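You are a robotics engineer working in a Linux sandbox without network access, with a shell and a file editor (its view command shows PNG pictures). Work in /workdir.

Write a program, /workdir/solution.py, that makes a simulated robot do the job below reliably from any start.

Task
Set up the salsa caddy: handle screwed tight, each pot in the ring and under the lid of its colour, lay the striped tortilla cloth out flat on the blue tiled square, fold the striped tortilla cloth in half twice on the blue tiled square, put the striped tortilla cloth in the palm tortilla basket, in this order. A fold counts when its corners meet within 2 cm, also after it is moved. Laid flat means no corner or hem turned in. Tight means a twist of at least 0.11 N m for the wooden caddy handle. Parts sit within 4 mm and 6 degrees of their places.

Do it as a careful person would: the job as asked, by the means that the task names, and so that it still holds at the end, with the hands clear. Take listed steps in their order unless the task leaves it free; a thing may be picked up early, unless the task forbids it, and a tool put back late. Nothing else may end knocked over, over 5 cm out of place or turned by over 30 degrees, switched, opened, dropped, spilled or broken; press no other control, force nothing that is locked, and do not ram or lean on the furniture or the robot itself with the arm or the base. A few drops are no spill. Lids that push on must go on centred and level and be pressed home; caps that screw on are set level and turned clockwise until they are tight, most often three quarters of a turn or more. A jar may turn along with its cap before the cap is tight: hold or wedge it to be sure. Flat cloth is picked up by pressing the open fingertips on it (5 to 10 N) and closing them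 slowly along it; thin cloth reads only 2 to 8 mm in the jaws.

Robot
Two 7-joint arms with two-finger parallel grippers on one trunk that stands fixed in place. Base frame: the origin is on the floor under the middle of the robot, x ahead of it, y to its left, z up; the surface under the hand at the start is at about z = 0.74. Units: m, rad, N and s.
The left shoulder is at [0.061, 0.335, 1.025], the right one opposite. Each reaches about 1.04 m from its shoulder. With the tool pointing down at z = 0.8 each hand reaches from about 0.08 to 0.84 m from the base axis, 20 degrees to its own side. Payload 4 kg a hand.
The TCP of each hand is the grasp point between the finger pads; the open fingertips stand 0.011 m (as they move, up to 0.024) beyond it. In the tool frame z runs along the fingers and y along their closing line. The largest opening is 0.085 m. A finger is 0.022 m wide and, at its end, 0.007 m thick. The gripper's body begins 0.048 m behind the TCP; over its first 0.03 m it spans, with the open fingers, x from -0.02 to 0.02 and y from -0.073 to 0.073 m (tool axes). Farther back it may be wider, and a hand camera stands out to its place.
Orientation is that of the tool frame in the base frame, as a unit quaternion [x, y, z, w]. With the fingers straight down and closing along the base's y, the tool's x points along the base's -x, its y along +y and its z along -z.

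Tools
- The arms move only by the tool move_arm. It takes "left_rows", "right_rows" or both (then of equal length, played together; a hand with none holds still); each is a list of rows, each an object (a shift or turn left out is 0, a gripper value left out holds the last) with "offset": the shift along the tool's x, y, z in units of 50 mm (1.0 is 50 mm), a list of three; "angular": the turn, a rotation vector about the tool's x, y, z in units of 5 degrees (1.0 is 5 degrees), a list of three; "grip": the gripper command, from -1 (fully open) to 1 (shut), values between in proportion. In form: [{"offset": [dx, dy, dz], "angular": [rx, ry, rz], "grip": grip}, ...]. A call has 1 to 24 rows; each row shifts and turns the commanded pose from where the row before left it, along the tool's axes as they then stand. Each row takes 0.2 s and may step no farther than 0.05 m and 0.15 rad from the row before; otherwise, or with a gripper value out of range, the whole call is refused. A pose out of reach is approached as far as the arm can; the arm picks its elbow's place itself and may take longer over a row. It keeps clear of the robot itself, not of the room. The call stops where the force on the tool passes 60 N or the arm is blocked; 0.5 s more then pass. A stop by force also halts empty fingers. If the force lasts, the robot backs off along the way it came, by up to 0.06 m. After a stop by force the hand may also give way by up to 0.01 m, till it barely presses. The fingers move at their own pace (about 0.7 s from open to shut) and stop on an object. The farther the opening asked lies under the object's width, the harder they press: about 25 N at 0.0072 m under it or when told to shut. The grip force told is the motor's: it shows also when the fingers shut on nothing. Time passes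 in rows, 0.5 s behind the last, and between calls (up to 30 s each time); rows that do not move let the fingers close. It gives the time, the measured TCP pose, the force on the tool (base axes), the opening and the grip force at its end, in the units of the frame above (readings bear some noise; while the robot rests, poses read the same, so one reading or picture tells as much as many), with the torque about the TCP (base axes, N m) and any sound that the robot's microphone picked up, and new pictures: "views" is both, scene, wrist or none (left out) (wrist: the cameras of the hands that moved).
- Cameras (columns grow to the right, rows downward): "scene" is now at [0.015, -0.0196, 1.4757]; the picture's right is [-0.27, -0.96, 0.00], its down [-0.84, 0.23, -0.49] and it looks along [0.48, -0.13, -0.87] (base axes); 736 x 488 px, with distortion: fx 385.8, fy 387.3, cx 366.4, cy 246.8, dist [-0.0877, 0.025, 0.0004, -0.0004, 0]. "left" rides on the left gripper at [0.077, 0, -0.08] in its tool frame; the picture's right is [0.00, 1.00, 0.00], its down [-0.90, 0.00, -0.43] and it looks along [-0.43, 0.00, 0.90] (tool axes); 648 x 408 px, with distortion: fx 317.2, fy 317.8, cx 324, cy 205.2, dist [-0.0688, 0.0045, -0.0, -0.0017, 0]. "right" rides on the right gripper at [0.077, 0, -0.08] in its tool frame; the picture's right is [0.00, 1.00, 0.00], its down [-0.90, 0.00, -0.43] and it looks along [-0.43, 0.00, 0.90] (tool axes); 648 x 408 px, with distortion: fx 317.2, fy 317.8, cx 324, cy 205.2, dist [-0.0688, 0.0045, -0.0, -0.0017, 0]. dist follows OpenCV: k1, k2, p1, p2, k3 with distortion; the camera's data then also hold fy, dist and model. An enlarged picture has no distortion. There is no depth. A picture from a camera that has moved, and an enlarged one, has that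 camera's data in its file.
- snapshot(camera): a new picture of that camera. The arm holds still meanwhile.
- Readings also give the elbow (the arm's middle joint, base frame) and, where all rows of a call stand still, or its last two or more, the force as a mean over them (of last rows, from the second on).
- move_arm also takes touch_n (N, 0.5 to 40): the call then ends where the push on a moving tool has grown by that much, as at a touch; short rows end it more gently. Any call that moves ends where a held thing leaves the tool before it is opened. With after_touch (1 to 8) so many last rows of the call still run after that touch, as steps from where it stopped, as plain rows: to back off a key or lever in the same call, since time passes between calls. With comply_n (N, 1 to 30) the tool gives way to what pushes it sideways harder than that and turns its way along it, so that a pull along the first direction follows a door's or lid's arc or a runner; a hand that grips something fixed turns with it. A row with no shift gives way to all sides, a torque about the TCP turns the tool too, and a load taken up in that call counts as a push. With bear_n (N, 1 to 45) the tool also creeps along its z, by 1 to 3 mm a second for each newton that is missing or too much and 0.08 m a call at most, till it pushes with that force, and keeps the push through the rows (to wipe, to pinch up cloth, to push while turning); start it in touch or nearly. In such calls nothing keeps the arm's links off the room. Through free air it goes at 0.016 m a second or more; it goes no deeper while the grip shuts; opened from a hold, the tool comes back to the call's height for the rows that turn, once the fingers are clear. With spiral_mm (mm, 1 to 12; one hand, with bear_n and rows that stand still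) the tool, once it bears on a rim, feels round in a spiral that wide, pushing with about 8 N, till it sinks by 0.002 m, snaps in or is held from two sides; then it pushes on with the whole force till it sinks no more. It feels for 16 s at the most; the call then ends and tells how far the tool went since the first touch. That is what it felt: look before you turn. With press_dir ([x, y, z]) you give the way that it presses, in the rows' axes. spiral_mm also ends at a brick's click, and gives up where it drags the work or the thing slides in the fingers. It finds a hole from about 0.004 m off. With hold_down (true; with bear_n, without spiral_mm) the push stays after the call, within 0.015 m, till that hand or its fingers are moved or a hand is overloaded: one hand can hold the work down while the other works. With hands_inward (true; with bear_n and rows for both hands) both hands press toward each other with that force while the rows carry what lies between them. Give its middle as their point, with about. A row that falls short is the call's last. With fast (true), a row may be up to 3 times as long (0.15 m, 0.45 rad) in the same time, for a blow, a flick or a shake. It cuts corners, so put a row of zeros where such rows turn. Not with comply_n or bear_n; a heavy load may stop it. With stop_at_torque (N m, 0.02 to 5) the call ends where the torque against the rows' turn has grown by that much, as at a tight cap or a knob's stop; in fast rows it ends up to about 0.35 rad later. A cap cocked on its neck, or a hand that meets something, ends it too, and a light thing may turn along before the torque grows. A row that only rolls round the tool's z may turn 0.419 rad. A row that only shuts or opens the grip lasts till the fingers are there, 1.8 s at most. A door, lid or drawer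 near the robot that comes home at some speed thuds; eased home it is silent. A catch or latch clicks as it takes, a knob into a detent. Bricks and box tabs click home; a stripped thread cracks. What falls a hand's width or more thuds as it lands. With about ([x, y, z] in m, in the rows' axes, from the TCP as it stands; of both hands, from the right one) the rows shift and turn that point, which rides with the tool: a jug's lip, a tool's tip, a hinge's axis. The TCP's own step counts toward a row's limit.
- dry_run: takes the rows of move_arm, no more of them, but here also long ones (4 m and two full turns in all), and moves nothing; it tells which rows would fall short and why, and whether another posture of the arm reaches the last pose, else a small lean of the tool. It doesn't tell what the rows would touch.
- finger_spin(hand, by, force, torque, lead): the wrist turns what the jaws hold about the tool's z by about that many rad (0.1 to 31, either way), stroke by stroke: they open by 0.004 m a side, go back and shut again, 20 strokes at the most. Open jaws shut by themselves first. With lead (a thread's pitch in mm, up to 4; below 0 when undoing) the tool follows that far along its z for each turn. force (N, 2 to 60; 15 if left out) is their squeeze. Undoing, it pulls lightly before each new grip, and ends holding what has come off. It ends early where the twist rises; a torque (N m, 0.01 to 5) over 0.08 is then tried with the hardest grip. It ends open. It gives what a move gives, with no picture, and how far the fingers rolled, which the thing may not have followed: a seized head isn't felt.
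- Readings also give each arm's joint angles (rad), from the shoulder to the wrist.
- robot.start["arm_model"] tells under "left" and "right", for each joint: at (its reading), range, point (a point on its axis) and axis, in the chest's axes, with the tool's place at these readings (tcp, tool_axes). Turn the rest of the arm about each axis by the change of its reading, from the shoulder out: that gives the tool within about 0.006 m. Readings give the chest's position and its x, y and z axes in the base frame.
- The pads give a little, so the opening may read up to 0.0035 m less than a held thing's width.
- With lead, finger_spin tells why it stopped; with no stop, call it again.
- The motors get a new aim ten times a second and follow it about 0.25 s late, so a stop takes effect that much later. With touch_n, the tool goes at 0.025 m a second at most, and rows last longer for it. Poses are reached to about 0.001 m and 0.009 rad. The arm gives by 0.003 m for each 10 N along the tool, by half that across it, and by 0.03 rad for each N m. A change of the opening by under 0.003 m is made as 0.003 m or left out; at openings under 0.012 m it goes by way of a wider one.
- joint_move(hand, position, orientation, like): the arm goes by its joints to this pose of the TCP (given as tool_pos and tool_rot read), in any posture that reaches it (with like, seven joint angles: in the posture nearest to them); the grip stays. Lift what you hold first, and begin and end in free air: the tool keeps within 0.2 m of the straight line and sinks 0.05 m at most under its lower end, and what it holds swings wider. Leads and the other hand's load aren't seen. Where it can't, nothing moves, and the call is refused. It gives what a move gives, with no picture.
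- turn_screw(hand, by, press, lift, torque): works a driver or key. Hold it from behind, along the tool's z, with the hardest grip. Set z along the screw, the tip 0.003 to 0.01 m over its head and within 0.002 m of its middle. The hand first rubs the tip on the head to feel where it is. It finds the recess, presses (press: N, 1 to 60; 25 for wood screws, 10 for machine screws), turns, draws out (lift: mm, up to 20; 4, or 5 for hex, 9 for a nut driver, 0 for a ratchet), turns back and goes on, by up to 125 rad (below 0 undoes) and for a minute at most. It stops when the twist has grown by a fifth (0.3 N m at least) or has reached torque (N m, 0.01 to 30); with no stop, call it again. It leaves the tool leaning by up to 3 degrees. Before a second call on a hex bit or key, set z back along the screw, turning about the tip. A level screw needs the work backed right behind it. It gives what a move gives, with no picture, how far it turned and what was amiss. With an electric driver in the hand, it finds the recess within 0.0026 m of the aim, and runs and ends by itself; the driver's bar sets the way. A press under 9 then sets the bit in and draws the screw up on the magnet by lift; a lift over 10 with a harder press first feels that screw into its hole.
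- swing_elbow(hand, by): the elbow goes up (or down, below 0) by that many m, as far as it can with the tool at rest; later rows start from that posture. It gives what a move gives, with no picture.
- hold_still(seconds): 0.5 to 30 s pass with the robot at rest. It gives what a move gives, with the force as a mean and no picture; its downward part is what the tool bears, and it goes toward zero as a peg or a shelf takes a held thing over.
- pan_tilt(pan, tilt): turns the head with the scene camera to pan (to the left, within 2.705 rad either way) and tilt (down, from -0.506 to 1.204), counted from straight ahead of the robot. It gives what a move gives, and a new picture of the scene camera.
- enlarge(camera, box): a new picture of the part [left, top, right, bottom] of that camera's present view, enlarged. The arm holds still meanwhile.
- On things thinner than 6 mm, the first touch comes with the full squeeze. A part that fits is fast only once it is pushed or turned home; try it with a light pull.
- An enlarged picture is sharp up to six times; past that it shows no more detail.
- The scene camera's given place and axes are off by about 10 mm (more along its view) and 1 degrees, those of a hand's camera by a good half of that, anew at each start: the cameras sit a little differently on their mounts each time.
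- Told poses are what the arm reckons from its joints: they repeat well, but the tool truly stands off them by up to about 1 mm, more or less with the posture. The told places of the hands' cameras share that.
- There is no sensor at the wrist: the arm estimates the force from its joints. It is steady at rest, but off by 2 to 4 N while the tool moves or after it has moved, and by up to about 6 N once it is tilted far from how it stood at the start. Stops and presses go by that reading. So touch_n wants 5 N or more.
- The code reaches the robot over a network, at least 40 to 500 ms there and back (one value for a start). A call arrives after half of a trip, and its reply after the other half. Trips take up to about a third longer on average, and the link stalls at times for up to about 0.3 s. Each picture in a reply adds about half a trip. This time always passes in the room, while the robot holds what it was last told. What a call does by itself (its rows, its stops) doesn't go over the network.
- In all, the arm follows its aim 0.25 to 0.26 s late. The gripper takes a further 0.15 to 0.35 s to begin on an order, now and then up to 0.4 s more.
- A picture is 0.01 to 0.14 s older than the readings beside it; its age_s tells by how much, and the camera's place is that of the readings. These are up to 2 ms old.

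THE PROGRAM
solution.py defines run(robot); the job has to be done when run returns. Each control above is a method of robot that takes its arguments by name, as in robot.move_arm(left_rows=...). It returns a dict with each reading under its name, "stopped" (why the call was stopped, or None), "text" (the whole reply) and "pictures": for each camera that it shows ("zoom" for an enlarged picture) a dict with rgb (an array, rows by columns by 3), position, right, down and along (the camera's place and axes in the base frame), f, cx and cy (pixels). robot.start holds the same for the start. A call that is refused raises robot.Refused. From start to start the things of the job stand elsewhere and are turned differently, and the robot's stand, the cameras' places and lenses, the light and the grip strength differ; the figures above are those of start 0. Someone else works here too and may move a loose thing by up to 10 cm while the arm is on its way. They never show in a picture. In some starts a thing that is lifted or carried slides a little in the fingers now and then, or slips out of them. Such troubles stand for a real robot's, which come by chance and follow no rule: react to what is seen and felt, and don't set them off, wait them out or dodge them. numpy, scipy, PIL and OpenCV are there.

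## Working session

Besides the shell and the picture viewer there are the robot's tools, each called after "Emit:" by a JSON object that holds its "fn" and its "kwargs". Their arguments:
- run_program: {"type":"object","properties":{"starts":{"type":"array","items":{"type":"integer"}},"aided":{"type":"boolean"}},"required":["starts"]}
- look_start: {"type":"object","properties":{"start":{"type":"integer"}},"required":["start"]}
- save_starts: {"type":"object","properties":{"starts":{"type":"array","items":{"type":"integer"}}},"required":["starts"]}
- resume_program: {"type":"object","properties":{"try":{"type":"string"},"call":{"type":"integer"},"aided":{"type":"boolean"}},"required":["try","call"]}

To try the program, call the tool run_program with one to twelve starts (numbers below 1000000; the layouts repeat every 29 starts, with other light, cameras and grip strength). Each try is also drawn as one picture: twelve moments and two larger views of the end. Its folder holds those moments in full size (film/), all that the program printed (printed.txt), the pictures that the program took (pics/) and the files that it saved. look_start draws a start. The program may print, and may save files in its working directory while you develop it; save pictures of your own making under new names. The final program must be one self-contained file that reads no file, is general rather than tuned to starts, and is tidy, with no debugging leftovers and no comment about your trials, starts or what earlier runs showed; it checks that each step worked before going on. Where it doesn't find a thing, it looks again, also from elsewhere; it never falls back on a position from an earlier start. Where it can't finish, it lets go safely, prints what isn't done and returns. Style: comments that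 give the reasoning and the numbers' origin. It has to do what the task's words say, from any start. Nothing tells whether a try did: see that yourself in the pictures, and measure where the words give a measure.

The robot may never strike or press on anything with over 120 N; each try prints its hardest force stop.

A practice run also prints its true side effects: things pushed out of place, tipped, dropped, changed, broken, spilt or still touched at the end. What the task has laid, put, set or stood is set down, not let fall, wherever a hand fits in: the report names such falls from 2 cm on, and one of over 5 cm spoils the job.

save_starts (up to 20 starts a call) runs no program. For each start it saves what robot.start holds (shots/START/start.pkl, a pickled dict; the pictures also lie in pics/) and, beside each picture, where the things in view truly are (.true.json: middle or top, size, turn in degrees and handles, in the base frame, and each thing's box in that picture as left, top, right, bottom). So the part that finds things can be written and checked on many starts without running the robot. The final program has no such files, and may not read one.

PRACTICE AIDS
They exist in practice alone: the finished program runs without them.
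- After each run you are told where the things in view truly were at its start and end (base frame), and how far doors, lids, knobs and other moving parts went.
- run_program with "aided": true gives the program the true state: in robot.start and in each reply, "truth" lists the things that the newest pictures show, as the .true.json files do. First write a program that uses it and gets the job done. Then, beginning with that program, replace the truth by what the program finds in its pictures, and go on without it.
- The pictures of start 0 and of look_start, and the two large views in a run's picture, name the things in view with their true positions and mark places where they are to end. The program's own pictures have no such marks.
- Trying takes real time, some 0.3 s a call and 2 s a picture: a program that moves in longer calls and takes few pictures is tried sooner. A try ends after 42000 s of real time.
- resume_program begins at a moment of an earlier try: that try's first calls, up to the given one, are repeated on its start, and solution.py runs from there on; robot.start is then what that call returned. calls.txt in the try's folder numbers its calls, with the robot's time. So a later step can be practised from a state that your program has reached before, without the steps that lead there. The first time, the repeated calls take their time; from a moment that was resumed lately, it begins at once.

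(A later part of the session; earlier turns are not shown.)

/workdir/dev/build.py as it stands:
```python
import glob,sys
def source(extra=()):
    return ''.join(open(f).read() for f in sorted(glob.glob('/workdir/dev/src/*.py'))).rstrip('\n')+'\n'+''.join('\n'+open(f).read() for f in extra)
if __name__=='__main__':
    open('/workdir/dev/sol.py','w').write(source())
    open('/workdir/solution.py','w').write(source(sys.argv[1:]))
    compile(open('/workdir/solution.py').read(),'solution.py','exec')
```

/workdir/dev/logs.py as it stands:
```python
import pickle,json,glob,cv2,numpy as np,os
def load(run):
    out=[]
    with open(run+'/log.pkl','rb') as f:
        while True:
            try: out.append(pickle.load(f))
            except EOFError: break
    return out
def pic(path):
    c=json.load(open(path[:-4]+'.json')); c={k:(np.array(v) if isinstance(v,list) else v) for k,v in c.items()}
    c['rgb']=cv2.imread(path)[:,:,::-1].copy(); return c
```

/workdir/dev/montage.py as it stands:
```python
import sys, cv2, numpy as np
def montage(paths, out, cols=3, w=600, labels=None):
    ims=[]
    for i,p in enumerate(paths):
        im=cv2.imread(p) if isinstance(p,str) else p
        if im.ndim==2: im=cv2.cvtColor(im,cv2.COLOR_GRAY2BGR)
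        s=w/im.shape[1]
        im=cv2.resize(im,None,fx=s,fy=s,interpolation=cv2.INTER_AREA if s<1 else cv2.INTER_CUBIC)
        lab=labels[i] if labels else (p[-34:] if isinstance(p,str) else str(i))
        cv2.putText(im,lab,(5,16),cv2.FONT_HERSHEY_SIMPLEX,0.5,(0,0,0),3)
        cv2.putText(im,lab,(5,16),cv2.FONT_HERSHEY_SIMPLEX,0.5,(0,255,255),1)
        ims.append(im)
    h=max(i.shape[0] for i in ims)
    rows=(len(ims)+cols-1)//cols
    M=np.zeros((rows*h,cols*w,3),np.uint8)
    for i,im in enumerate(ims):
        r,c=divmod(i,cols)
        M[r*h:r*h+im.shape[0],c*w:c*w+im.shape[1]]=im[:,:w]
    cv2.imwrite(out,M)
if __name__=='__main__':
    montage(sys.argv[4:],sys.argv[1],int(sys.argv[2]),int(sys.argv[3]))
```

```bash
cd /workdir/dev; cat src/40_caddy.py
```

```text
# ---------------------------------------------------------------- setting up the caddy

# For each kind of part: its width in the jaws, the opening to come down with, and the TCP's height
# over its foot. The pads then cover a pot's upright wall, a lid's knob and the handle's head.
GRASP = {"pot": (0.057, 0.072, 0.040), "lid": (0.016, 0.036, 0.040), "handle": (0.028, 0.05, 0.104)}
# How far over its seat a part may stop and yet have gone in. The handle's bore takes the stud from
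# 1.2 mm off and sinks from 14 to 5 mm, where the thread begins; rims stop a pot at 12, a lid at 6 mm.
SUNK = {"handle": 0.009, "pot": 0.003, "lid": 0.003}
# Aims round a seat, across and along the jaws' closing line, on a grid of triangles with 1.7 mm sides.
# A touch far across swings the handle between the pads, so those come last, and from either side in turn.
AIMS = np.array([(0, 0), (0, 2), (0, -2), (1, 1), (-1, -1), (1, -1), (-1, 1), (0, 4), (0, -4),
                 (1, 3), (-1, -3), (1, -3), (-1, 3), (2, 0), (-2, 0)]) * [np.sqrt(3), 1] * 0.0017 / 2
TIGHT = 0.16                # N m: the task's 0.11, and more than the reading's noise on top
BRIM_TILT = 0.19            # pots are filled to 5 mm under a brim of 25 mm radius
WRIST_LIMIT = 2.7           # of the last joint's 3.05 rad


def room_for_hand(angle):
    """How far from the mounted handle the tool's axis must stay, by the angle between its yaw and
    the way to the handle: first the hand's flat back faces it, then its knuckles, then its camera."""
    return np.interp(np.abs(wrap(angle)), [0.5, 1.2, np.pi], [0.062, 0.11, 0.14])


class Caddy:
    """Builds the caddy with the right hand, on whose side all its parts lie."""

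    hand = "right"

    def __init__(self, rig, square):
        self.rig, self.square = rig, square
        self.layout, self.lidded = None, set()
        self.held = None        # the part in the jaws, in the tool's frame
        self.brimful = set()    # pots that leaned so far that their contents stand at the brim

    def survey(self):
        """Look over the table right of the square; if that fails, again from higher and wider."""
        close = [(x, y, 0.33) for x, y in ((-0.08, -0.1), (-0.1, -0.3), (-0.08, -0.5), (0.12, -0.44), (0.03, -0.3),
                                           (0.12, -0.16))]
        wide = [(x, y, 0.42) for x, y in ((0.1, 0.0), (-0.1, 0.0), (-0.05, -0.2), (-0.12, -0.4), (-0.05, -0.6),
                                          (0.14, -0.55), (0.16, -0.38), (0.14, -0.22))]
        chart = Chart(self.square, (-0.26, 0.34), (-0.68, 0.12), 0.0025)
        for stations in (close, wide):
            self.rig.unwind(self.hand)
            views = [self.rig.look_from(self.hand, self.square.world((x, y)), height) for x, y, height in stations]
            try:
                self.layout = Layout(views, chart, self.lidded)
                # A part on the base may show in one view only, which can't tell its tilt.
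                doubtful = [top for top in self.layout.tops.values() if top in self.layout.loose.values()]
                if doubtful:
                    self.layout = Layout(views + self.views_round(doubtful[0].rim, UP), chart, self.lidded)
                return self.layout
            except Trouble:
                if stations is wide:
                    raise

    def views_round(self, rim, axis):
        """Views of a rim from three sides of an axis."""
        views = []
        self.rig.unwind(self.hand)
        for side in OUTWARD[::20]:
            way = unit(axis * [0.6, 0.6, 1] + [*0.25 * side, 0])
            x, y, _ = rim + 0.26 * way / way[2]     # nearer than x = 0.29 the arm meets the trunk
            views.append(self.rig.look_from(self.hand, (max(x, 0.29), y), 0.31, lean=swing(UP, way) / 2))
        return views

    def look_closer(self, part):
        """Fit a leaning or badly seen part again, from three sides of its own axis."""
        closer = fit_leaning(self.views_round(part.rim, part.axis), part.kind, part.colour, part.rim)
        if closer.support < 0.5:
            raise Trouble(f"the {part} was not made out")
        part.foot, part.axis = closer.foot, closer.axis

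    def confirm(self, part):
        """Make sure by a new picture that nobody has moved the part since it was found."""
        again = fit_part([self.rig.snap(self.hand)], part, (0.005, 0.003, 0.002), (0.3, 0.3, *UPRIGHT[2:]))
        if again.support < 0.3 or dist(again.foot, part.foot) > 0.004:
            raise Trouble(f"the {part} is no longer where it was seen")

    def confirm_base(self):
        """The same for the base, whose rings the hand hides: there must be stone just inside its
        edge and none just outside. That holds on 0.8 of it, or on under 0.45 if it is 25 mm off."""
        view = self.rig.snap(self.hand)
        grey = tint(cv2.GaussianBlur(view.rgb, (0, 0), 1.5), "grey")
        inner, outer = (view.project(above(self.layout.stud[:2] + (BASE_RADIUS + margin) * OUTWARD, PLATE))
                        for margin in (-0.006, 0.009))
        clear = view.shows(outer) & (outer[:, 1] < FINGER_OUTLINE[:, 1].min())
        borne_out = clear & (view.at_pixels(inner, grey) > view.at_pixels(outer, grey) + 0.1)
        if borne_out.sum() <= 0.58 * clear.sum():
            raise Trouble("the base is no longer where it was seen")

    def grasp_yaw(self, part, wanted):
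        """The yaw that keeps the fingers clearest of the part's neighbours and of the low side of a
        leaning pot, and the camera clear of the handle; among equally good ones, the nearest to
        the wrist turn that is wanted."""
        def merit(turn):
            closing = toward(middle + turn + np.pi / 2)
            fingers = [part.at(0.03)[:2] + side * (GRASP[part.kind][1] / 2 + 0.008) * closing for side in (-1, 1)]
            room = [dist(finger, place) - radius for finger in fingers
                    for place, radius, top in self.layout.obstacles(part) if TABLE + top > part.at(0.015)[2]]
            to_handle = self.layout.stud - part.at(0.12)
            room.append(np.hypot(*to_handle[:2]) - room_for_hand(middle + turn - heading(to_handle)))
            return ((0 if part.kind == "handle" else min(min(room), 0.03)) - 0.002 * abs(turn - wanted)
                    - 0.03 * abs(closing @ part.axis[:2]) * (part.kind == "pot"))

        middle = np.pi + heading(part.foot - SHOULDER[self.hand])
        return middle + max(np.arange(-2.2, 2.21, 0.1), key=merit)

    def pick(self, part, wanted_turn=0.0):
        """Take a part along its own axis, and right it slowly, so that nothing slops over."""
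        rig, hand = self.rig, self.hand
        _, opening, height = GRASP[part.kind]
        if part.kind != "handle" and (part.tilt > 0.1 or part.support < 0.7):
            self.look_closer(part)
        rig.unwind(hand)
        yaw = self.grasp_yaw(part, wanted_turn)
        lean = swing(UP, part.axis) * (part.tilt > 0.1)     # less than 6 degrees is the fit's noise
        pos, rot = reaching(hand, part.at(height), yaw, lean)
        # Where the hand can't lean as the part does, it must yet come down with the part between its jaws.
        pos += rot[:, 1] * (rot[:, 1] @ (part.at(height - 0.015) - pos))
        near, back = pos - 0.045 * rot[:, 2], unit(part.axis - rot[:, 1] * (rot[:, 1] @ part.axis))
        rig.move(Leg({hand: reaching(hand, above(near, 0.2), yaw)}, opening=OPEN),
                 Leg({hand: within_reach(hand, near, rot)}))
        self.confirm(part)
        rig.move(Leg({hand: None}, opening=opening), Leg({hand: (pos + 0.02 * back, rot)}, 0.06))
        if rig.go(hand, (pos, rot), 0.025, touch_n=8):
            raise Trouble(f"the fingers met something on the way to the {part}")
        self.grip(part, turned(lean) @ UP)
        rig.move(*(Leg({hand: self.holding_at(part.foot + lift * UP, yaw)}, 0.03) for lift in (0.009, 0.02)))
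        if part.kind == "pot" and part.tilt > BRIM_TILT:
            self.brimful.add(part.colour)
            if part.colour == "white":      # stiff cream stays heaped till it is tipped 30 degrees back
                back, foot = turned(-0.56 * unit(lean)) @ UP, part.foot + 0.04 * UP
                rig.move(*(Leg({hand: self.holding_at(foot, yaw, axis)}, 0.04, rows=rows)
                           for axis, rows in ((UP, 1), (back, 1), (back, 20), (UP, 1))))

    def grip(self, part, axis):
        """Shut the jaws on a part that lies along this axis, and note how it sits in them."""
        rig, hand = self.rig, self.hand
        width, opening, height = GRASP[part.kind]
        rig.move(Leg({hand: None}, opening=(opening, width), rows=3), Leg({hand: None}, opening=0))
        if abs(rig.opening(hand) - width) > 0.005:
            raise Trouble(f"the jaws read {rig.opening(hand):.3f} m, not the width of the {part}")
        # The pads centre and align the part along their closing line, the tool's y.
        axis = unit(rig.rot(hand).T @ axis * [1, 0, 1])
        middle = rig.rot(hand).T @ (part.at(height) - rig.pos(hand)) * [1, 0, 1]
        self.held = Part(part.kind, part.colour, middle - height * axis, axis)

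    def held_now(self):
        pos, rot, held = self.rig.pos(self.hand), self.rig.rot(self.hand), self.held
        return Part(held.kind, held.colour, pos + rot @ held.foot, rot @ held.axis)

    def holding_at(self, foot, yaw, axis=UP):
        """The pose that has the held part along an axis, with its foot at this point."""
        lean = swing(pointing_down(yaw) @ self.held.axis, axis)
        return within_reach(self.hand, foot, pointing_down(yaw, lean), self.held.foot)

    def check_hold(self):
        if abs(self.rig.opening(self.hand) - GRASP[self.held.kind][0]) > 0.008:
            raise Trouble(f"the {self.held} slipped out of the fingers")

    def route(self, part, goal, yaw):
        """Poses that carry the held part to over `goal`: low, but clear of what it crosses,
        and round the mounted handle, which is taller than the fingers are long."""
        hand, stud, start = self.hand, self.layout.stud[:2], self.held_now().foot[:2]
        share = np.linspace(0, 1, 13)
        first = wrist_turn(hand, start, yaw_and_lean(self.rig.rot(hand))[0])
        turns = first + (wrist_turn(hand, goal, yaw) - first) * share
        yaws = turns + np.pi + np.linspace(*(heading(end[:2] - SHOULDER[hand][:2]) for end in (start, goal)), len(share))
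        points = np.linspace(start, goal[:2], len(share))
        if part.kind != "handle":
            bearings = heading(start - stud) + wrap(heading(goal[:2] - stud) - heading(start - stud)) * share
            radii = np.maximum(np.linspace(dist(start, stud), dist(goal, stud), len(share)),
                               room_for_hand(yaws - bearings - np.pi) + 0.004)
            points[1:-1] = (stud + radii[:, None] * toward(bearings).T)[1:-1]
        clear = 0.03 if part.kind == "handle" else 0.015        # the handle's head may slide 0.02 m in the jaws
        heights = [max([BOARD] + [top for place, radius, top in self.layout.obstacles(part)
                                  if dist(point, place) < radius + 0.055]) + clear for point in points]
        heights = ndimage.maximum_filter1d(heights, 3)
        heights = np.minimum(np.maximum.accumulate(heights), np.maximum.accumulate(heights[::-1])[::-1])
        return [self.holding_at(above(point, height), angle) for point, height, angle in zip(points, heights, yaws)]

    def follow(self, poses):
        speeds = 0.03 + 0.07 * np.sin(np.linspace(0, np.pi, len(poses)))      # no jolt at either end
        self.rig.move(*(Leg({self.hand: pose}, speed) for pose, speed in zip(poses, speeds)))

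    def lower(self, foot, yaw):
        """Lower the held part till it touches; returns how far over `foot` its own foot stopped."""
        self.rig.go(self.hand, self.holding_at(foot - 0.006 * UP, yaw), 0.015, touch_n=6)
        return self.held_now().foot[2] - foot[2]

    def release(self, kind):
        self.rig.go(self.hand, opening=GRASP[kind][1])
        self.held = None
        pos, rot = self.rig.shifted(self.hand, 0.035 * UP)
        self.rig.move(Leg({self.hand: within_reach(self.hand, pos, rot)}, 0.06),
                      Leg({self.hand: reaching(self.hand, above(pos, 0.2), yaw_and_lean(rot)[0])}, 0.15))

    def bring(self, part, goal, yaw):
        """Carry a part to `goal` and set it in. If that fails, as when it has slid in the fingers,
        put it back."""
        way = []
        try:
            self.pick(part, wrist_turn(self.hand, goal, yaw))
            way = self.route(part, goal, yaw)
            self.follow(way)
            self.check_hold()
            self.confirm_base()
            self.set_in(goal, yaw)
        except Trouble:
            if way and self.rig.opening(self.hand) > GRASP[part.kind][0] - 0.008:
                self.follow(way[::-1])
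                self.lower(above(part.foot, 0), yaw_and_lean(way[0][1])[0])
            raise
        finally:
            self.release(part.kind)

    def cover_brimful(self, foot, yaw):
        """Like lower, for the lid of a brimful pot. Stiff cream squirts out under a lid that is
        pressed, so that one is only entered and left to settle. Thin salsa wells out round a plug
        that creeps in, so those are shut in one short stroke."""
        if self.held.colour == "white":
            self.rig.move(*(Leg({self.hand: self.holding_at(foot + height * UP, yaw)}, speed, rows=rows)
                            for height, speed, rows in ((0.009, 0.01, 1), (0.002, 0.003, 1), (0.002, 0.003, 15))))
            return 0.0
        self.rig.go(self.hand, self.holding_at(foot - 0.0045 * UP, yaw), 0.125)
        return self.held_now().foot[2] - foot[2]

    def set_in(self, goal, yaw):
        """Set the held part in at the aim or, if it lands on an edge there, at places round it."""
        kind = self.held.kind
        put = self.cover_brimful if kind == "lid" and self.held.colour in self.brimful else self.lower
        for offset in Frame((0, 0), yaw).world(AIMS if kind == "handle" else AIMS[:7]):
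            aim = goal + [*offset, 0]
            if self.rig.go(self.hand, self.holding_at(aim + 0.018 * UP, yaw), 0.025, touch_n=8):
                raise Trouble(f"the {self.held} touched too early")
            gap = put(aim, yaw)
            if gap < SUNK[kind]:
                return
            if gap > 0.017:     # no edge is that high
                raise Trouble(f"the {self.held} touched too early")
            self.rig.go(self.hand, self.rig.shifted(self.hand, 0.013 * UP))
            self.check_hold()
        raise Trouble(f"the {self.held} did not go into its seat")

    def tighten(self):
        """Spin the handle down its five turns of 1.25 mm thread, and prove the twist."""
        rig, hand = self.rig, self.hand
        _, opening, height = GRASP["handle"]
        pos = self.layout.handle.at(height)
        yaw = np.pi + heading(pos - SHOULDER[hand])
        rig.unwind(hand)
        rig.move(Leg({hand: reaching(hand, above(pos, 0.2), yaw)}, opening=OPEN),
                 Leg({hand: reaching(hand, pos + 0.045 * UP, yaw)}))
        try:
            self.confirm_base()
            rig.go(hand, reaching(hand, pos, yaw), 0.06, opening)
            for _ in range(6):      # a call turns about 15 rad at most
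                if rig.call("finger_spin", hand=hand, by=15, force=20, torque=0.16, lead=1.25)["stopped"]:
                    if any(self.twist(angle) > TIGHT for angle in (0.03, 0.06, 0.12)):
                        return self.make_room()
            raise Trouble("the handle did not get tight")
        finally:
            self.release("handle")

    def twist(self, angle):
        """The torque with which the handle resists a small further turn. The reading drifts while
        the arm moves, so it is taken at rest, against the reading once the jaws have let go."""
        rig, hand = self.rig, self.hand
        rig.go(hand, opening=0)
        rig.go(hand, (rig.pos(hand), turned(-angle * UP) @ rig.rot(hand)), rows=4)
        twisting = rig.state[f"{hand}_moment"][2]
        rig.go(hand, opening=GRASP["handle"][1])
        return twisting - rig.state[f"{hand}_moment"][2]

    def make_room(self):
        """If the base crowds the square, or its far ring is beyond an upright hand's reach, lift it
        aside by its handle, by less than the 5 cm allowed."""
        rig, hand, layout = self.rig, self.hand, self.layout

        def lack(shift):
            crowding = self.square.local(layout.stud + shift)[1] + BASE_RADIUS + SQUARE / 2 + 0.03
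            beyond = max(dist(ring + shift, SHOULDER[hand]) for ring in layout.rings.values()) - 0.705
            blocked = any(dist(layout.stud + shift, part.foot) < BASE_RADIUS + RIM + 0.01
                          for part in layout.loose.values())
            return max(crowding, 0) + 2 * max(beyond, 0) + (0.1 + 10 * blocked) * np.linalg.norm(shift)

        shift = min((np.append(length * way, 0) for length in (0, 0.022, 0.033, 0.044) for way in OUTWARD), key=lack)
        if lack(0 * shift) - lack(shift) > 0.01:
            rig.go(hand, opening=0)
            rig.move(*(Leg({hand: rig.shifted(hand, step)}, 0.025) for step in (0.012 * UP, shift + 0.012 * UP, shift)))

    def stand_up(self, handle):
        """Take the fallen handle by its head, and set it on its foot on the tiles. The hand leans toward
        the head as far as it has room, since it stands only that much above level once the handle is upright."""
        def clearance(pose):        # of the hand behind its fingers
            return min(0.012, *(block.clearance(hand_balls(hand, pose)[4:]) for block in blocks))

        rig, hand, yaw = self.rig, self.hand, heading(-handle.axis)
        blocks = [Block(Frame(place), 2 * radius, radius, top) for place, radius, top in self.layout.obstacles(handle)]
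        square_on = pointing_down(yaw, swing(pointing_down(yaw)[:, 0], handle.axis))
        # With the axis 0.015 m beyond the TCP, the fingertips just clear what the handle lies on.
        pos, rot = max((within_reach(hand, handle.at(0.098), square_on @ turned([0, -lean, 0]), (0, 0, 0.015), True)
                        for lean in (0.45, 0.35, 0.25, 0.15)), key=clearance)
        spot = max(self.square.world(list(itertools.product((0.08, 0.13, 0.02), (-0.06, -0.01)))),
                   key=lambda xy: min(0.08, *(block.outside(xy) for block in blocks)))
        # The hand then points to the left, which keeps the wrist far enough from the shoulder.
        aside = np.pi + heading(spot - SHOULDER[hand][:2]) + 0.8
        rig.unwind(hand)
        try:
            rig.move(Leg({hand: reaching(hand, above(pos, 0.2), yaw)}, opening=GRASP["handle"][1]),
                     Leg({hand: (pos + 0.06 * UP, rot)}), Leg({hand: (pos + 0.03 * UP, rot)}, 0.06))
            rig.go(hand, (pos, rot), 0.025, touch_n=8)
            self.grip(handle, handle.axis)
            rig.move(Leg({hand: rig.shifted(hand, 0.11 * UP)}, 0.06),
                     Leg({hand: reaching(hand, above(spot, 0.16), aside)}, 0.1),
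                     *(Leg({hand: self.holding_at(above(spot, height), aside)}, 0.08) for height in (0.07, 0.025)))
            self.lower(above(spot, 0), aside)
        finally:
            self.release("handle")

    def mount_handle(self):
        if self.survey().fallen:
            middle = self.layout.fallen.at(0.062)
            fallen = find_fallen_handle(self.views_round(middle, UP), Chart(Frame(middle), (-0.12, 0.12), (-0.12, 0.12), 0.0025))
            if fallen.support > 0.5 and fallen.tilt > 1:
                self.stand_up(fallen)
                self.survey()
        if not self.layout.handle_on:
            stud = self.layout.stud
            self.bring(self.layout.handle, stud, np.pi + heading(stud - SHOULDER[self.hand]))
            if not self.survey().handle_on:
                raise Trouble("the handle does not stand on the stud")
        self.tighten()
        self.layout = None

    def order(self):
        """The colours in the order of work. Pots that lean on the board's edge come last, when the
        others are safely shut; among them the steepest, which is nearest to running over, is first."""
        layout = self.survey()
        tilts = {colour: layout.loose.get(("pot", colour), layout.tops[colour]).tilt for colour in COLOURS}
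        return sorted(COLOURS, key=lambda colour: (tilts[colour] > BRIM_TILT, -tilts[colour]))

    def place(self, kind, colour):
        """One pot or lid; the survey that checks it also serves the next part."""
        layout = self.layout or self.survey()
        try:
            if (kind, colour) in layout.loose:
                goal = above(layout.rings[colour], SEAT[kind])
                # The hand's flat back goes toward the handle, as far as the wrist's range allows.
                yaw = heading(layout.stud - goal)
                turn = wrist_turn(self.hand, goal, yaw)
                self.bring(layout.loose[kind, colour], goal, yaw - turn + np.clip(turn, -WRIST_LIMIT, WRIST_LIMIT))
                if kind == "lid":
                    self.lidded.add(colour)
                if (kind, colour) in self.survey().loose:
                    raise Trouble(f"the {colour} {kind} is not seen in its place")
        except Trouble:
            self.layout = None
            raise
```

```bash
cd /workdir/dev; cat src/30_parts.py; cat src/10_camera.py; cat src/90_main.py
```

```text
# ---------------------------------------------------------------- seeing the caddy's parts

COLOURS = ("red", "green", "white")
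RIM = 0.029                 # pots, lids and rings all have a rim of this radius, to 1 mm
BASE_RADIUS = 0.098
PLATE = 0.018               # thickness of the stone base
# The circles (radius, height over the foot) that outline each part, measured in pictures. Of pots
# and rings only the top edge counts: their glazed walls mirror the table and have no clear outline.
PROFILE = {"pot": [(0.0286, 0.042)],
           "lid": [(0.0293, 0.008), (0.0293, 0.006), (0.007, 0.03)],
           "ring": [(0.0297, 0.012)],
           "handle": [(0.014, 0.0), (0.014, 0.112), (0.011, 0.12), (0.005, 0.124)]}
SEAT = {"ring": PLATE, "pot": PLATE, "lid": PLATE + 0.036}      # each foot's height; a lid's plug is 6 mm deep
RING_CIRCLE = 0.0643        # from the stud to the middle of each ring
BOARD = 0.008               # thickness of the prep board
UPRIGHT = (0.01, 0.01, 30, 1, 1)        # trust in a guess whose height and tilt are known


def tint(rgb, colour):
    """How strongly each pixel has a part's colour: 0.25 to 0.8 on the part, 0 on the table."""
    red, green, blue = np.moveaxis(rgb, -1, 0)
    if colour == "red":
        strength = red - np.maximum(green, blue) - np.abs(green - blue)
    elif colour == "green":
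        strength = 2 * (green - np.maximum(0.85 * red, 1.2 * blue))
    elif colour == "white":
        strength = rgb.min(axis=-1) - 0.7 * np.ptp(rgb, axis=-1) - 0.15
    elif colour == "grey":
        strength = 0.6 - 1.5 * np.ptp(rgb, axis=-1) / (rgb.max(axis=-1) + 0.05)
    else:       # brown: redder than the table, however dark, but yellower or darker than the red glaze
        redder = np.clip((0.75 * red - green) / (red + 0.1) * 6, 0, 0.7)
        strength = redder * np.clip((0.25 - tint(rgb, "red")) * 8, 0, 1) * (blue < green + 0.25 * (red - green))
    return np.maximum(strength, 0)


class Part:
    """A turned part: the middle of its foot and its axis. `support` is the share of its outline
    that the pictures bore out."""

    def __init__(self, kind, colour, foot, axis=UP, support=0.0):
        self.kind, self.colour, self.support = kind, colour, support
        self.foot, self.axis = np.array(foot, float), np.array(axis, float)

    def __str__(self):
        return f"{self.colour} {self.kind}"

    @property
    def tilt(self):
        return np.linalg.norm(swing(UP, self.axis))

    @property
    def rim(self):
        return self.at(PROFILE[self.kind][0][1])

    def at(self, height):
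        return self.foot + height * self.axis

    def points(self):
        circle = OUTWARD @ turned(swing(UP, self.axis))[:, :2].T
        return np.concatenate([self.at(height) + radius * circle for radius, height in PROFILE[self.kind]])

    def layer(self, view):
        """A picture in which this part is bright against what lies round it."""
        layer = tint(view.rgb, self.colour)
        if self.kind == "pot" and self.colour != "white":
            # Red salsa may reach the brim of either pot, and highlights on the brim have no colour.
            layer = np.maximum(layer, tint(view.rgb, "red")) + view.rgb[..., COLOURS.index(self.colour)] / 2
        return layer


OUTWARD = toward(np.arange(60) * 2 * np.pi / 60).T


def edges_near(view, layer, points, reach):
    """For each outward direction in the picture: which of the points lies farthest that way,
    the pixel within `reach` of it where the layer falls most steeply, and that pixel's weight
    (NaN where it can't be seen)."""
    pixels = view.project(points)
    farthest = np.argmax(pixels @ OUTWARD.T, axis=0)
    steps = np.arange(-reach - 1.5, reach + 1.6, 0.25)
    probes = pixels[farthest, None] + steps[:, None] * OUTWARD[:, None]
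    fall = -ndimage.gaussian_filter1d(view.at_pixels(probes, layer), 3.5, axis=1, order=1, mode="nearest")
    best = (np.arange(len(OUTWARD)), np.argmax(fall * np.exp(-0.5 * (steps / reach) ** 4), axis=1))
    weight = np.where(view.shows(probes).all(axis=1), np.clip(fall[best] / 0.015, 0, 1), np.nan)
    return farthest, probes[best], weight


def fit_part(views, guess, reaches=(0.007, 0.004, 0.003, 0.002), trust=(0.01, 0.01, 0.01, 0.002, 0.002)):
    """Fit a part's place and tilt to its outline in the views, searching ever closer. `trust`
    weighs the guess's x, y, z and two tilts against one point of the outline."""
    views = [view for view in views if view.shows(view.project(guess.points())).mean() > 0.4]
    if not views:
        return Part(guess.kind, guess.colour, guess.foot, guess.axis)
    layers = [guess.layer(view) for view in views]
    scales = [np.linalg.norm(guess.foot - view.pos) / view.focal[0] for view in views]      # m a pixel
    leaning = turned(swing(UP, guess.axis))

    def part_of(x):
        return Part(guess.kind, guess.colour, x[:3], leaning @ unit([x[3], x[4], 1]))

    def misfit(x):
        points = part_of(x).points()
        return np.concatenate([np.sum((view.project(points[farthest]) - found) * OUTWARD, axis=1) * scale
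                               for view, scale, (farthest, found, _) in zip(views, scales, edges)])

    def robust_misfit(x):
        capped = np.tanh(misfit(x) * 3 / reach) * reach / 3
        return np.concatenate([np.nan_to_num(weight) * capped, (x - start) * trust])

    start = x = np.append(guess.foot, (0, 0))
    for reach in reaches:
        edges = [edges_near(view, layer, part_of(x).points(), reach / scale)
                 for view, layer, scale in zip(views, layers, scales)]
        weight = np.concatenate([edge[2] for edge in edges])
        x = least_squares(robust_misfit, x, x_scale=[1, 1, 1, 30, 30], ftol=1e-3, method="lm").x
    part = part_of(x)
    part.support = np.nansum(weight * (np.abs(misfit(x)) < 0.001)) / max(np.isfinite(weight).sum(), 40)
    return part


def sweep(views, chart, colour, heights):
    """For each height, the mean over the views of a colour's strength on the chart."""
    layers = [tint(view.rgb, colour) for view in views]
    for height in heights:
        drawn = [view.draw(chart, height, layer) for view, layer in zip(views, layers)]
        count = sum(seen.astype(np.float32) for _, seen in drawn)
        yield sum(layer * seen for layer, seen in drawn) / np.maximum(count, 1.5)


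def find_rims(views, chart, colour):
    """Centres of the rims of one colour on a chart, the clearest first. A rim stands still from
    view to view, and so stays sharp in their mean, only in the plane of its own height."""
    reach = int(RIM / chart.cell) + 4
    radius = np.hypot(*np.mgrid[-reach:reach + 1, -reach:reach + 1]) * chart.cell
    inner, outer = np.abs(radius - RIM + 0.002) < 0.002, np.abs(radius - RIM - 0.0035) < 0.0025
    kernel = np.float32(inner / inner.sum() - outer / outer.sum())
    heights = np.arange(0.008, 0.07, 0.008)
    scores = [cv2.filter2D(np.minimum(mean, 0.6), -1, kernel) for mean in sweep(views, chart, colour, heights)]
    level, score = np.argmax(scores, axis=0), np.max(scores, axis=0)
    rims = []
    while len(rims) < 4 and score.max() > 0.1:      # true rims score 0.14 to 0.55
        peak = np.unravel_index(np.argmax(score), score.shape)
        rims.append(above(chart.xy[peak], heights[level[peak]]))
        score[np.linalg.norm(chart.xy - chart.xy[peak], axis=-1) < 1.7 * RIM] = 0
    return rims


def fit_leaning(views, kind, colour, rim):
    """The pot or lid that has this rim. It may lean on the board's edge, so leaning guesses are
    tried too unless the level one fits well."""
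    best = None
    for lean in [(0, 0), *0.3 * OUTWARD[::10]]:
        axis = unit([*lean, 1])
        part = fit_part(views, Part(kind, colour, rim - PROFILE[kind][0][1] * axis, axis))
        best = part if best is None or part.support > best.support else best
        if best.support > 0.8:
            break
    return best


def find_handle(views, chart):
    """The upright handle: the one place that is brown at every height, from every side."""
    score = np.mean(list(sweep(views, chart, "brown", (0.03, 0.06, 0.09, 0.12))), axis=0)
    score = cv2.GaussianBlur(score, (0, 0), 0.004 / chart.cell)
    place = chart.xy[np.unravel_index(np.argmax(score), score.shape)]
    fits = (fit_part(views, Part("handle", "brown", above(place, height)), (0.012, 0.007, 0.004, 0.003, 0.002),
                     (0.01, 0.01, 0.01, 1, 1)) for height in (BOARD, PLATE + 0.004))
    return max(fits, key=lambda handle: handle.support)


def find_fallen_handle(views, chart):
    """The handle on its side: where its shape fits best what is brown. The neck tells foot from head."""
    reach = int(0.07 / chart.cell)
    cells = np.moveaxis(np.mgrid[-reach:reach + 1, -reach:reach + 1], 0, -1) * chart.cell
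    heights, guesses = (0.014, 0.026, 0.038), []        # of its axis: on the table, the board or the base
    means = list(sweep(views, chart, "brown", heights))
    for way in OUTWARD:
        along, across = np.moveaxis(Frame(-0.062 * way, heading(way)).local(cells), -1, 0)
        shape = (along > 0) & (along < 0.124) & (np.abs(across) < np.where(np.abs(along - 0.047) < 0.022, 0.008, 0.014))
        border = grown(shape, 3) & ~shape
        for height, mean in zip(heights, means):
            score = cv2.filter2D(mean, -1, np.float32(shape / shape.sum() - border / border.sum()))
            middle = chart.xy[np.unravel_index(np.argmax(score), score.shape)]
            guesses.append(Part("handle", "brown", above(middle - 0.062 * way, height), (*way, 0), score.max()))
    return fit_part(views, max(guesses, key=lambda guess: guess.support), (0.012, 0.007, 0.004, 0.003, 0.002))


def askew(part):
    """Whether a pot or lid on the base misses the task's 6 degrees or 4 mm. Its height is only that
    sure if nearly all its outline is seen."""
    return (part.support > 0.7 and part.tilt > np.radians(6)
            or part.support > 0.85 and abs(part.foot[2] - TABLE - SEAT[part.kind]) > 0.004)


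def evened(rings, colour):
    """The rings' places, with that of one colour reckoned from the other two."""
    first, second = (ring for other, ring in rings.items() if other != colour)
    normal = np.cross(unit(second - first), UP)
    return {**rings, colour: (first + second) / 2 + 1.5 * RING_CIRCLE * normal * np.sign(normal @ (rings[colour] - first))}


class Layout:
    """Where the caddy's parts are, from a set of views. By colour, `tops` holds the topmost part at
    each ring and `rings` the middle of its floor; `loose` holds the other parts by (kind, colour).
    A lid on a pot has nearly the pot's outline, so `lidded` tells on which one was set."""

    def __init__(self, views, chart, lidded):
        rims = {colour: find_rims(views, chart, colour) for colour in COLOURS}
        # The base is where three rims, one of each colour, lie evenly round a middle. Loose lids
        # may do so by chance, but their rims are lower than a ring's 0.03 m.
        three = min(itertools.product(*rims.values()), default=None,
                    key=lambda three: unevenness(three) + sum(max(TABLE + 0.024 - rim[2], 0) for rim in three))
        if three is None or unevenness(three) > 0.025:
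            raise Trouble("the base's three rings were not seen")
        self.tops, self.loose = {}, {}
        for colour, on_base in zip(COLOURS, three):
            kind = "ring" if on_base[2] < TABLE + 0.045 else "pot"      # their rims: 0.03 and 0.06 m high
            parts = [fit_leaning(views, "pot" if rim[2] > TABLE + 0.03 else "lid", colour, rim)
                     for rim in rims[colour] if rim is not on_base]
            if kind == "ring" and len(parts) > 1 and all(part.kind == "lid" for part in parts):
                # The rim of a steeply leaning pot can seem as low as a lid's; it then makes the poorer lid.
                lid, other = sorted(parts[:2], key=lambda part: -part.support)
                parts = [lid, fit_leaning(views, "pot", colour, above(other.foot, 0.04))]
            for part in parts:
                # Salsa up to the brim of another pot looks like a red rim too.
                filling = colour == "red" and any(dist(part.rim, rim) < 0.01 for rim in rims["green"] + rims["white"])
                if part.support > 0.45 and not (filling and part.support < 0.8):
                    self.loose.setdefault((part.kind, colour), part)
            if kind == "pot" and colour in lidded and ("lid", colour) not in self.loose:
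                kind = "lid"
            for later in list(SEAT)[list(SEAT).index(kind) + 1:]:
                if (later, colour) not in self.loose:
                    raise Trouble(f"the {colour} {later} was not seen")
            self.tops[colour] = (fit_part(views, Part(kind, colour, above(on_base, PLATE)), trust=UPRIGHT)
                                 if kind == "ring" else fit_leaning(views, kind, colour, on_base))
        self.handle = find_handle(views, chart)
        self.rings = {colour: above(top.rim, PLATE) for colour, top in self.tops.items()}
        # A part that sits askew or off centre hides its ring: it is the one without which the
        # rings lie best round the handle.
        colour = max(COLOURS, key=lambda colour: askew(self.tops[colour])
                     - dist(sum(evened(self.rings, colour).values()) / 3, self.handle.foot))
        top = self.tops[colour]
        if top.kind != "ring" and (askew(top) or unevenness(self.rings.values()) > 0.006):
            self.rings = evened(self.rings, colour)
            if top.support > 0.7:
                self.loose[top.kind, colour] = top
        self.stud = sum(self.rings.values()) / 3
        self.handle_on = dist(self.handle.foot, self.stud) < 0.008
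        # A handle that stands has 0.7 of its outline borne out; one that lies passes for that on up to 0.5.
        self.fallen = None if self.handle_on or self.handle.support > 0.6 else find_fallen_handle(views, chart)
        if self.fallen and max(self.handle.support, self.fallen.support) < 0.3:
            raise Trouble("the handle was not seen")

    def obstacles(self, but):
        """(place, radius, height of the top) of the base and all pots and lids but one."""
        things = [(self.stud, BASE_RADIUS, PLATE + 0.014)]
        things += [(self.rings[colour], RIM, PLATE + 0.042) for colour, top in self.tops.items() if top.kind == "lid"]
        for part in [*self.tops.values(), *self.loose.values()]:
            if part is not but:
                top = part.points()[:, 2].max() - TABLE
                things.append((part.at(0.03), RIM if top > 0.04 else RIM / 2, top))    # a low lid: its knob
        return things


def unevenness(three):
    """How far three points are from lying as the base's rings do."""
    return max(abs(dist(a, b) - np.sqrt(3) * RING_CIRCLE) for a, b in itertools.combinations(three, 2))


# ---------------------------------------------------------------- cameras

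# What the open fingers hide of a hand camera's picture (left half, pixels; the right half
# mirrors it), with room for the camera sitting 6 mm off its place.
FINGER_OUTLINE = np.array([[0, 328], [70, 322], [155, 238], [222, 238], [236, 320], [208, 408], [0, 408]])
WOOD = np.array([1.0, 0.8, 0.56], np.float32)   # the table's colour, as measured; white is then about 1.2


def balanced(rgb):
    """The picture with its exposure and colour cast taken out: the bare table is the grey card."""
    pixels = rgb[::3, ::3].reshape(-1, 3).astype(np.float32)
    red, green, blue = pixels.T
    wood = (red > 1.08 * green) & (red < 1.6 * green) & (green > 1.15 * blue) & (green < 1.9 * blue) & (green > 70)
    gain = WOOD / np.median(pixels[wood], axis=0) if wood.mean() > 0.02 else 0.6 / pixels.mean()
    return rgb * np.float32(gain)


class View:
    """A picture and the camera that took it. `mount` corrects the told pose of the camera:
    a shift and a rotation vector, both in the camera's own axes."""

    def __init__(self, picture, camera, mount=np.zeros(6)):
        self.picture, self.camera = picture, camera
        u, _, vt = np.linalg.svd(np.array([picture["right"], picture["down"], picture["along"]]).T)
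        self.pos = np.asarray(picture["position"]) + u @ vt @ mount[:3]
        self.rot = u @ vt @ turned(mount[3:6])
        self.focal = np.array([picture["f"], picture.get("fy", picture["f"])])
        self.middle = np.array([picture["cx"], picture["cy"]]) - 0.5    # from pixel edges to centres
        self.lens = np.asarray(picture.get("dist", np.zeros(5)), float)

    def rgb(self):
        return balanced(self.picture["rgb"])

    def free(self):
        """1 where the picture is clear of its border and of the hand's own fingers."""
        free = np.zeros(self.rgb.shape[:2], np.float32)
        free[2:-2, 2:-2] = 1
        if self.camera != "scene":
            mirrored = FINGER_OUTLINE * [-1, 1] + [free.shape[1], 0]
            cv2.fillPoly(free, [FINGER_OUTLINE, mirrored], 0)
        return free

    def project(self, points):
        local = (np.asarray(points) - self.pos) @ self.rot
        depth = np.maximum(local[..., 2], 1e-3)
        x, y = local[..., 0] / depth, local[..., 1] / depth
        k1, k2, p1, p2, k3 = self.lens
        r2 = np.minimum(x * x + y * y, 3.0)     # the polynomial is void outside the picture
        radial = 1 + r2 * (k1 + r2 * (k2 + r2 * k3))
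        bent = (x * radial + 2 * p1 * x * y + p2 * (r2 + 2 * x * x),
                y * radial + 2 * p2 * x * y + p1 * (r2 + 2 * y * y))
        return np.stack(bent, axis=-1) * self.focal + self.middle

    def at_pixels(self, pixels, image=None):
        """Bilinear samples of the picture (or of a layer made from it); 0 outside it."""
        image = self.rgb if image is None else image
        grid = np.clip(pixels, -9, 9999).astype(np.float32).reshape(len(pixels), -1, 2)
        return cv2.remap(image, grid, None, cv2.INTER_LINEAR).reshape(pixels.shape[:-1] + image.shape[2:])

    def shows(self, pixels):
        return self.at_pixels(pixels, self.free) > 0.99

    def draw(self, chart, height=0.0, image=None):
        """The chart as this picture shows it at a height over the table, and where it shows it."""
        pixels = self.project(above(chart.xy, height))
        return self.at_pixels(pixels, image), self.shows(pixels)


# ---------------------------------------------------------------- the tiled square

SQUARE = 0.35               # side of the tiled square: three by three tiles with a star each
TILE = SQUARE / 3
STARS = np.array(list(itertools.product((-TILE, 0, TILE), repeat=2)))


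def find_square(view):
    """Rough frame of the tiled square: the one large blue patch on the table."""
    chart = Chart(Frame((0, 0)), (0.1, 1.1), (-0.7, 0.7), 0.004)
    rgb, seen = view.draw(chart)
    red, green, blue = np.moveaxis(rgb, -1, 0)
    for blueness in (1.25, 1.05, 0.9):      # floor and walls in a wide view upset the grey card
        mask = seen & (blue > blueness * red + 0.015) & (green > (0.65 + 0.3 * blueness) * red)
        labels, count = ndimage.label(opened(closed(mask, 3), 12))
        for label in range(1, count + 1):
            frame, sides = bounding_box(chart.xy[labels == label])
            if np.all(np.abs(sides - SQUARE) < 0.04):
                return frame
    return None


def star_pixels(view, square):
    """Which of the nine stars the picture shows, and at which pixels."""
    cell, half, search = 0.001, 37, 55
    angles = np.arange(8) * np.pi / 4
    points = np.where(np.arange(8) % 2, 13.4, 35.0)[:, None] * toward(angles).T     # mm, as printed
    fine = np.zeros((8 * (2 * half + 1),) * 2, np.float32)
    cv2.fillPoly(fine, [np.round((points + half + 0.5) * 8 * 16 - 8).astype(np.int32)], 1, shift=4)
    pattern = cv2.resize(fine, None, fx=1 / 8, fy=1 / 8, interpolation=cv2.INTER_AREA)
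    found, pixels = [], []
    for number, star in enumerate(STARS):
        span = (-(half + search) * cell, (half + search + 0.5) * cell)
        chart = Chart(Frame(square.world(star), square.yaw), span, span, cell)
        rgb, seen = view.draw(chart)
        light = np.log(rgb[..., 1] + 0.04)
        light -= cv2.GaussianBlur(light, (0, 0), 5)        # takes out the arms' shadows
        match = cv2.matchTemplate(light, pattern - cv2.GaussianBlur(pattern, (0, 0), 5), cv2.TM_CCOEFF_NORMED)
        row, col = np.unravel_index(np.argmax(match[1:-1, 1:-1]), match[2:, 2:].shape)
        near = match[row:row + 3, col:col + 3]
        tips = np.round(points + (row, col) + half + 1).astype(int)
        if near[1, 1] < 0.75 or not seen[tips[:, 0], tips[:, 1]].all():
            continue
        shift = [(a - c) / (2 * (a - 2 * b + c)) for a, b, c in (near[:, 1], near[1])]
        found.append(number)
        pixels.append(view.project(above(chart.point(np.add((row, col), shift) + half + 1), 0)))
    return np.array(found, int), np.reshape(pixels, (-1, 2))


def calibrate(views, square):
    """Fit the square's frame and each camera's mount to the stars in the views.
    A hand's mount comes out because it looks from sides that lie half a turn apart."""
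    cameras = ("scene",) + HANDS
    # How far the task says things are off: the head's mount 10 mm and 1 degree, the hands' a good
    # half of that, and each arm as a whole (the last three of a camera's nine numbers) 1 mm.
    spread = np.concatenate([np.repeat([0.01 * scale, 0.018 * scale, 0.001], 3) for scale in (1, 0.6, 0.6)])

    def unpack(x):
        return Frame(x[:2], x[2]), dict(zip(cameras, x[3:].reshape(3, 9)))

    def misfit(x):
        frame, mounts = unpack(x)
        errors = [(View(view.picture, view.camera, mounts[view.camera])
                   .project(above(frame.world(STARS[found]), 0) + mounts[view.camera][6:]) - pixels).ravel()
                  for view, (found, pixels) in zip(views, sightings)]
        return np.concatenate(errors + [0.5 * x[3:] / spread])

    x = np.concatenate([square.centre, [square.yaw], np.zeros(27)])
    for _ in range(3):
        square, mounts = unpack(x)
        sightings = [star_pixels(View(view.picture, view.camera, mounts[view.camera]), square) for view in views]
        x = least_squares(misfit, x, loss="soft_l1", f_scale=2.0, x_scale=0.01).x
    errors = misfit(x)[:-len(spread)]
    if len(errors) < 40 or np.median(np.abs(errors)) > 2:       # a good fit leaves under 1 pixel
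        raise Trouble("the stars of the tiled square were not made out")
    return unpack(x)


# ---------------------------------------------------------------- the job

def find_workplace(rig):
    """Find the tiled square with the head, then use its stars to calibrate all three cameras."""
    for hand in HANDS:
        rig.home(hand)
    for aim in ((0.5, 0.0), (0.5, 0.25), (0.5, -0.25), (0.8, 0.0)):
        square = find_square(rig.turn_head(np.array(aim)))
        if square:
            break
    else:
        raise Trouble("the blue tiled square was not seen")
    rig.turn_head(square.world((0, 0.05)))
    views = [rig.zoom(square.centre, 0.25)]
    for hand in HANDS:
        views += [rig.look_from(hand, square.world((x, y * SIDE[hand])), height, np.pi + turn * SIDE[hand])
                  for x, y, height, turn in ((0, 0.03, 0.4, 1.57), (0, 0.15, 0.36, 0), (0.04, 0, 0.3, 0),
                                             (0, -0.15, 0.36, 0), (0, 0, 0.4, -1.57))]
        rig.home(hand)
    square, rig.mounts = calibrate(views, square)
    return square


def persist(step, *arguments, tries=5):
    """Run a step, which looks anew each time, until it works."""
    for left in range(tries - 1, -1, -1):
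        try:
            return step(*arguments)
        except Trouble as trouble:
            print(f"{step.__name__}: {trouble}")
            if not left:
                raise


def run(robot):
    rig = Rig(robot)
    undone = ["handle", *(f"{colour} {kind}" for kind in ("pot", "lid") for colour in COLOURS), "cloth"]
    try:
        square = persist(find_workplace, rig)
        caddy = Caddy(rig, square)
        persist(caddy.mount_handle)
        undone.remove("handle")
        for colour, kind in itertools.product(persist(caddy.order), ("pot", "lid")):
            persist(caddy.place, kind, colour)
            undone.remove(f"{colour} {kind}")
        rig.home(caddy.hand)
        persist(ClothJob(rig, square, caddy.layout.stud).do)
        undone.remove("cloth")
    except Trouble:
        print("Not done:", ", ".join(undone))
    for hand in HANDS:
        with contextlib.suppress(Trouble):
            rig.go(hand, opening=OPEN)
            rig.home(hand)
```

```bash
cd /workdir; ls runs/137_start429/pics runs/137_start412/pics | head -150 | tr '\n' ' '; cat runs/137_start429/printed.txt; cat runs/137_start412/printed.txt; cat dev/common.py
```

```text
runs/137_start412/pics: 000_left.json 000_left.png 000_right.json 000_right.png 000_scene.json 000_scene.png 005_scene.json 005_scene.png 006_scene.json 006_scene.png 007_zoom.json 007_zoom.png 009_left.json 009_left.png 012_left.json 012_left.png 014_left.json 014_left.png 017_left.json 017_left.png 019_left.json 019_left.png 024_right.json 024_right.png 026_right.json 026_right.png 029_right.json 029_right.png 031_right.json 031_right.png 034_right.json 034_right.png 038_right.json 038_right.png 040_right.json 040_right.png 043_right.json 043_right.png 045_right.json 045_right.png 048_right.json 048_right.png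 050_right.json 050_right.png 054_right.json 054_right.png 065_scene.json 065_scene.png 067_right.json 067_right.png 069_right.json 069_right.png 072_right.json 072_right.png 074_right.json 074_right.png 077_right.json 077_right.png 079_right.json 079_right.png 083_right.json 083_right.png 085_right.json 085_right.png 088_right.json 088_right.png 089_scene.json 089_scene.png 102_scene.json 102_scene.png 104_right.json 104_right.png 106_right.json 106_right.png 109_right.json 109_right.png 111_right.json 111_right.png 113_right.json 113_right.png 115_right.json 115_right.png 120_right.json 120_right.png 124_right.json 124_right.png 127_right.json 127_right.png 129_right.json 129_right.png 131_right.json 131_right.png 133_right.json 133_right.png 136_right.json 136_right.png 139_right.json 139_right.png  runs/137_start429/pics: 000_left.json 000_left.png 000_right.json 000_right.png 000_scene.json 000_scene.png 005_scene.json 005_scene.png 006_scene.json 006_scene.png 007_scene.json 007_scene.png 008_scene.json 008_scene.png 011_scene.json 011_scene.png 012_scene.json 012_scene.png 013_scene.json 013_scene.png 014_scene.json 014_scene.png 017_scene.json 017_scene.png 018_scene.json 018_scene.png 019_scene.json 019_scene.png 020_scene.json 020_scene.png 023_scene.json 023_scene.png 024_scene.json 024_scene.png 025_scene.json 025_scene.png 026_scene.json 026_scene.png 029_scene.json 029_scene.png 030_scene.json 030_scene.png 031_scene.json 031_scene.png 032_scene.json 032_scene.png find_workplace: the blue tiled square was not seen
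find_workplace: the blue tiled square was not seen
find_workplace: the blue tiled square was not seen
find_workplace: the blue tiled square was not seen
find_workplace: the blue tiled square was not seen
Traceback (most recent call last):
  File "solution.py", line 2085, in run
    caddy = Caddy(rig, persist(find_workplace, rig))
                       ~~~~~~~^^^^^^^^^^^^^^^^^^^^^
  File "solution.py", line 2049, in persist
    return step(*arguments)
  File "solution.py", line 2033, in find_workplace
    raise Trouble("the blue tiled square was not seen")
<run_path>.Trouble: the blue tiled square was not seen
standing support 0.73
dropped [[0.609, -0.36, 0.779]]
fallen [ 0.609 -0.361  0.777] [ 0.99 -0.01  0.12] 0.92 [[0.609, -0.36, 0.779]]
  stood [[0.546, -0.078, 0.802]]
mount_handle: the brown handle is no longer where it was seen
mount_handle: the brown handle is no longer where it was seen
import sys,time; sys.path.insert(0,'/workdir/dev')
import build; exec(build.source())
from logs import *
from montage import montage
np.set_printoptions(precision=3,suppress=True,linewidth=200)
def camname(p):
    c=p.split('_')[-1][:-4]; return 'scene' if c=='zoom' else c
def survey(run):
    c,y,m,T=pickle.load(open(run+'/cal.pkl','rb'))
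    P=sorted(glob.glob(run+'/pics/*.png'))[3:]
    return Frame(c,y),[View(pic(p),camname(p),m[camname(p)]) for p in P],T
def bgr(a): return np.ascontiguousarray(np.clip(a*180,0,255).astype(np.uint8)[::-1,::-1,::-1])
SURVEYS=sorted(glob.glob('/workdir/runs/006_*'))
def crop(v,p,r,curves=(),size=240,layer=None):
    c=v.project(np.array([p]))[0]; w=r*v.focal[0]/np.linalg.norm(p-v.pos); s=size/2/w
    M=np.array([[s,0,size/2-s*c[0]],[0,s,size/2-s*c[1]]])
    src=v.picture['rgb'][:,:,::-1] if layer is None else np.dstack([np.clip(layer*300,0,255).astype(np.uint8)]*3)
    im=cv2.warpAffine(np.ascontiguousarray(src),M,(size,size),flags=cv2.INTER_CUBIC)
    for P,col in curves:
        for q in v.project(P)@M[:,:2].T+M[:,2]: cv2.circle(im,tuple(int(round(a)) for a in q),1,col,-1)
    return im
def views_of(run,mounts=None):
    if mounts is None: mounts=pickle.load(open(run+'/cal.pkl','rb'))[2]
    P=sorted(glob.glob(run+'/pics/*.png'),key=lambda p:int(p.split('/')[-1].split('_')[0]))[3:]
    V=[]
    for p in P:
        v=View(pic(p),camname(p),mounts[camname(p)]); v.name=p.split('/')[-1][:-4]; V.append(v)
    return V
NOTES=[]
def note(*a): NOTES.append(a)
def truth0(s):
    T={}
    for f in glob.glob(f'/workdir/shots/{s}/pics/*.true.json'):
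        j=json.load(open(f)); j=j if isinstance(j,list) else j.get('things',j)
        for t in j: T[t['name']]=t
    return T
```

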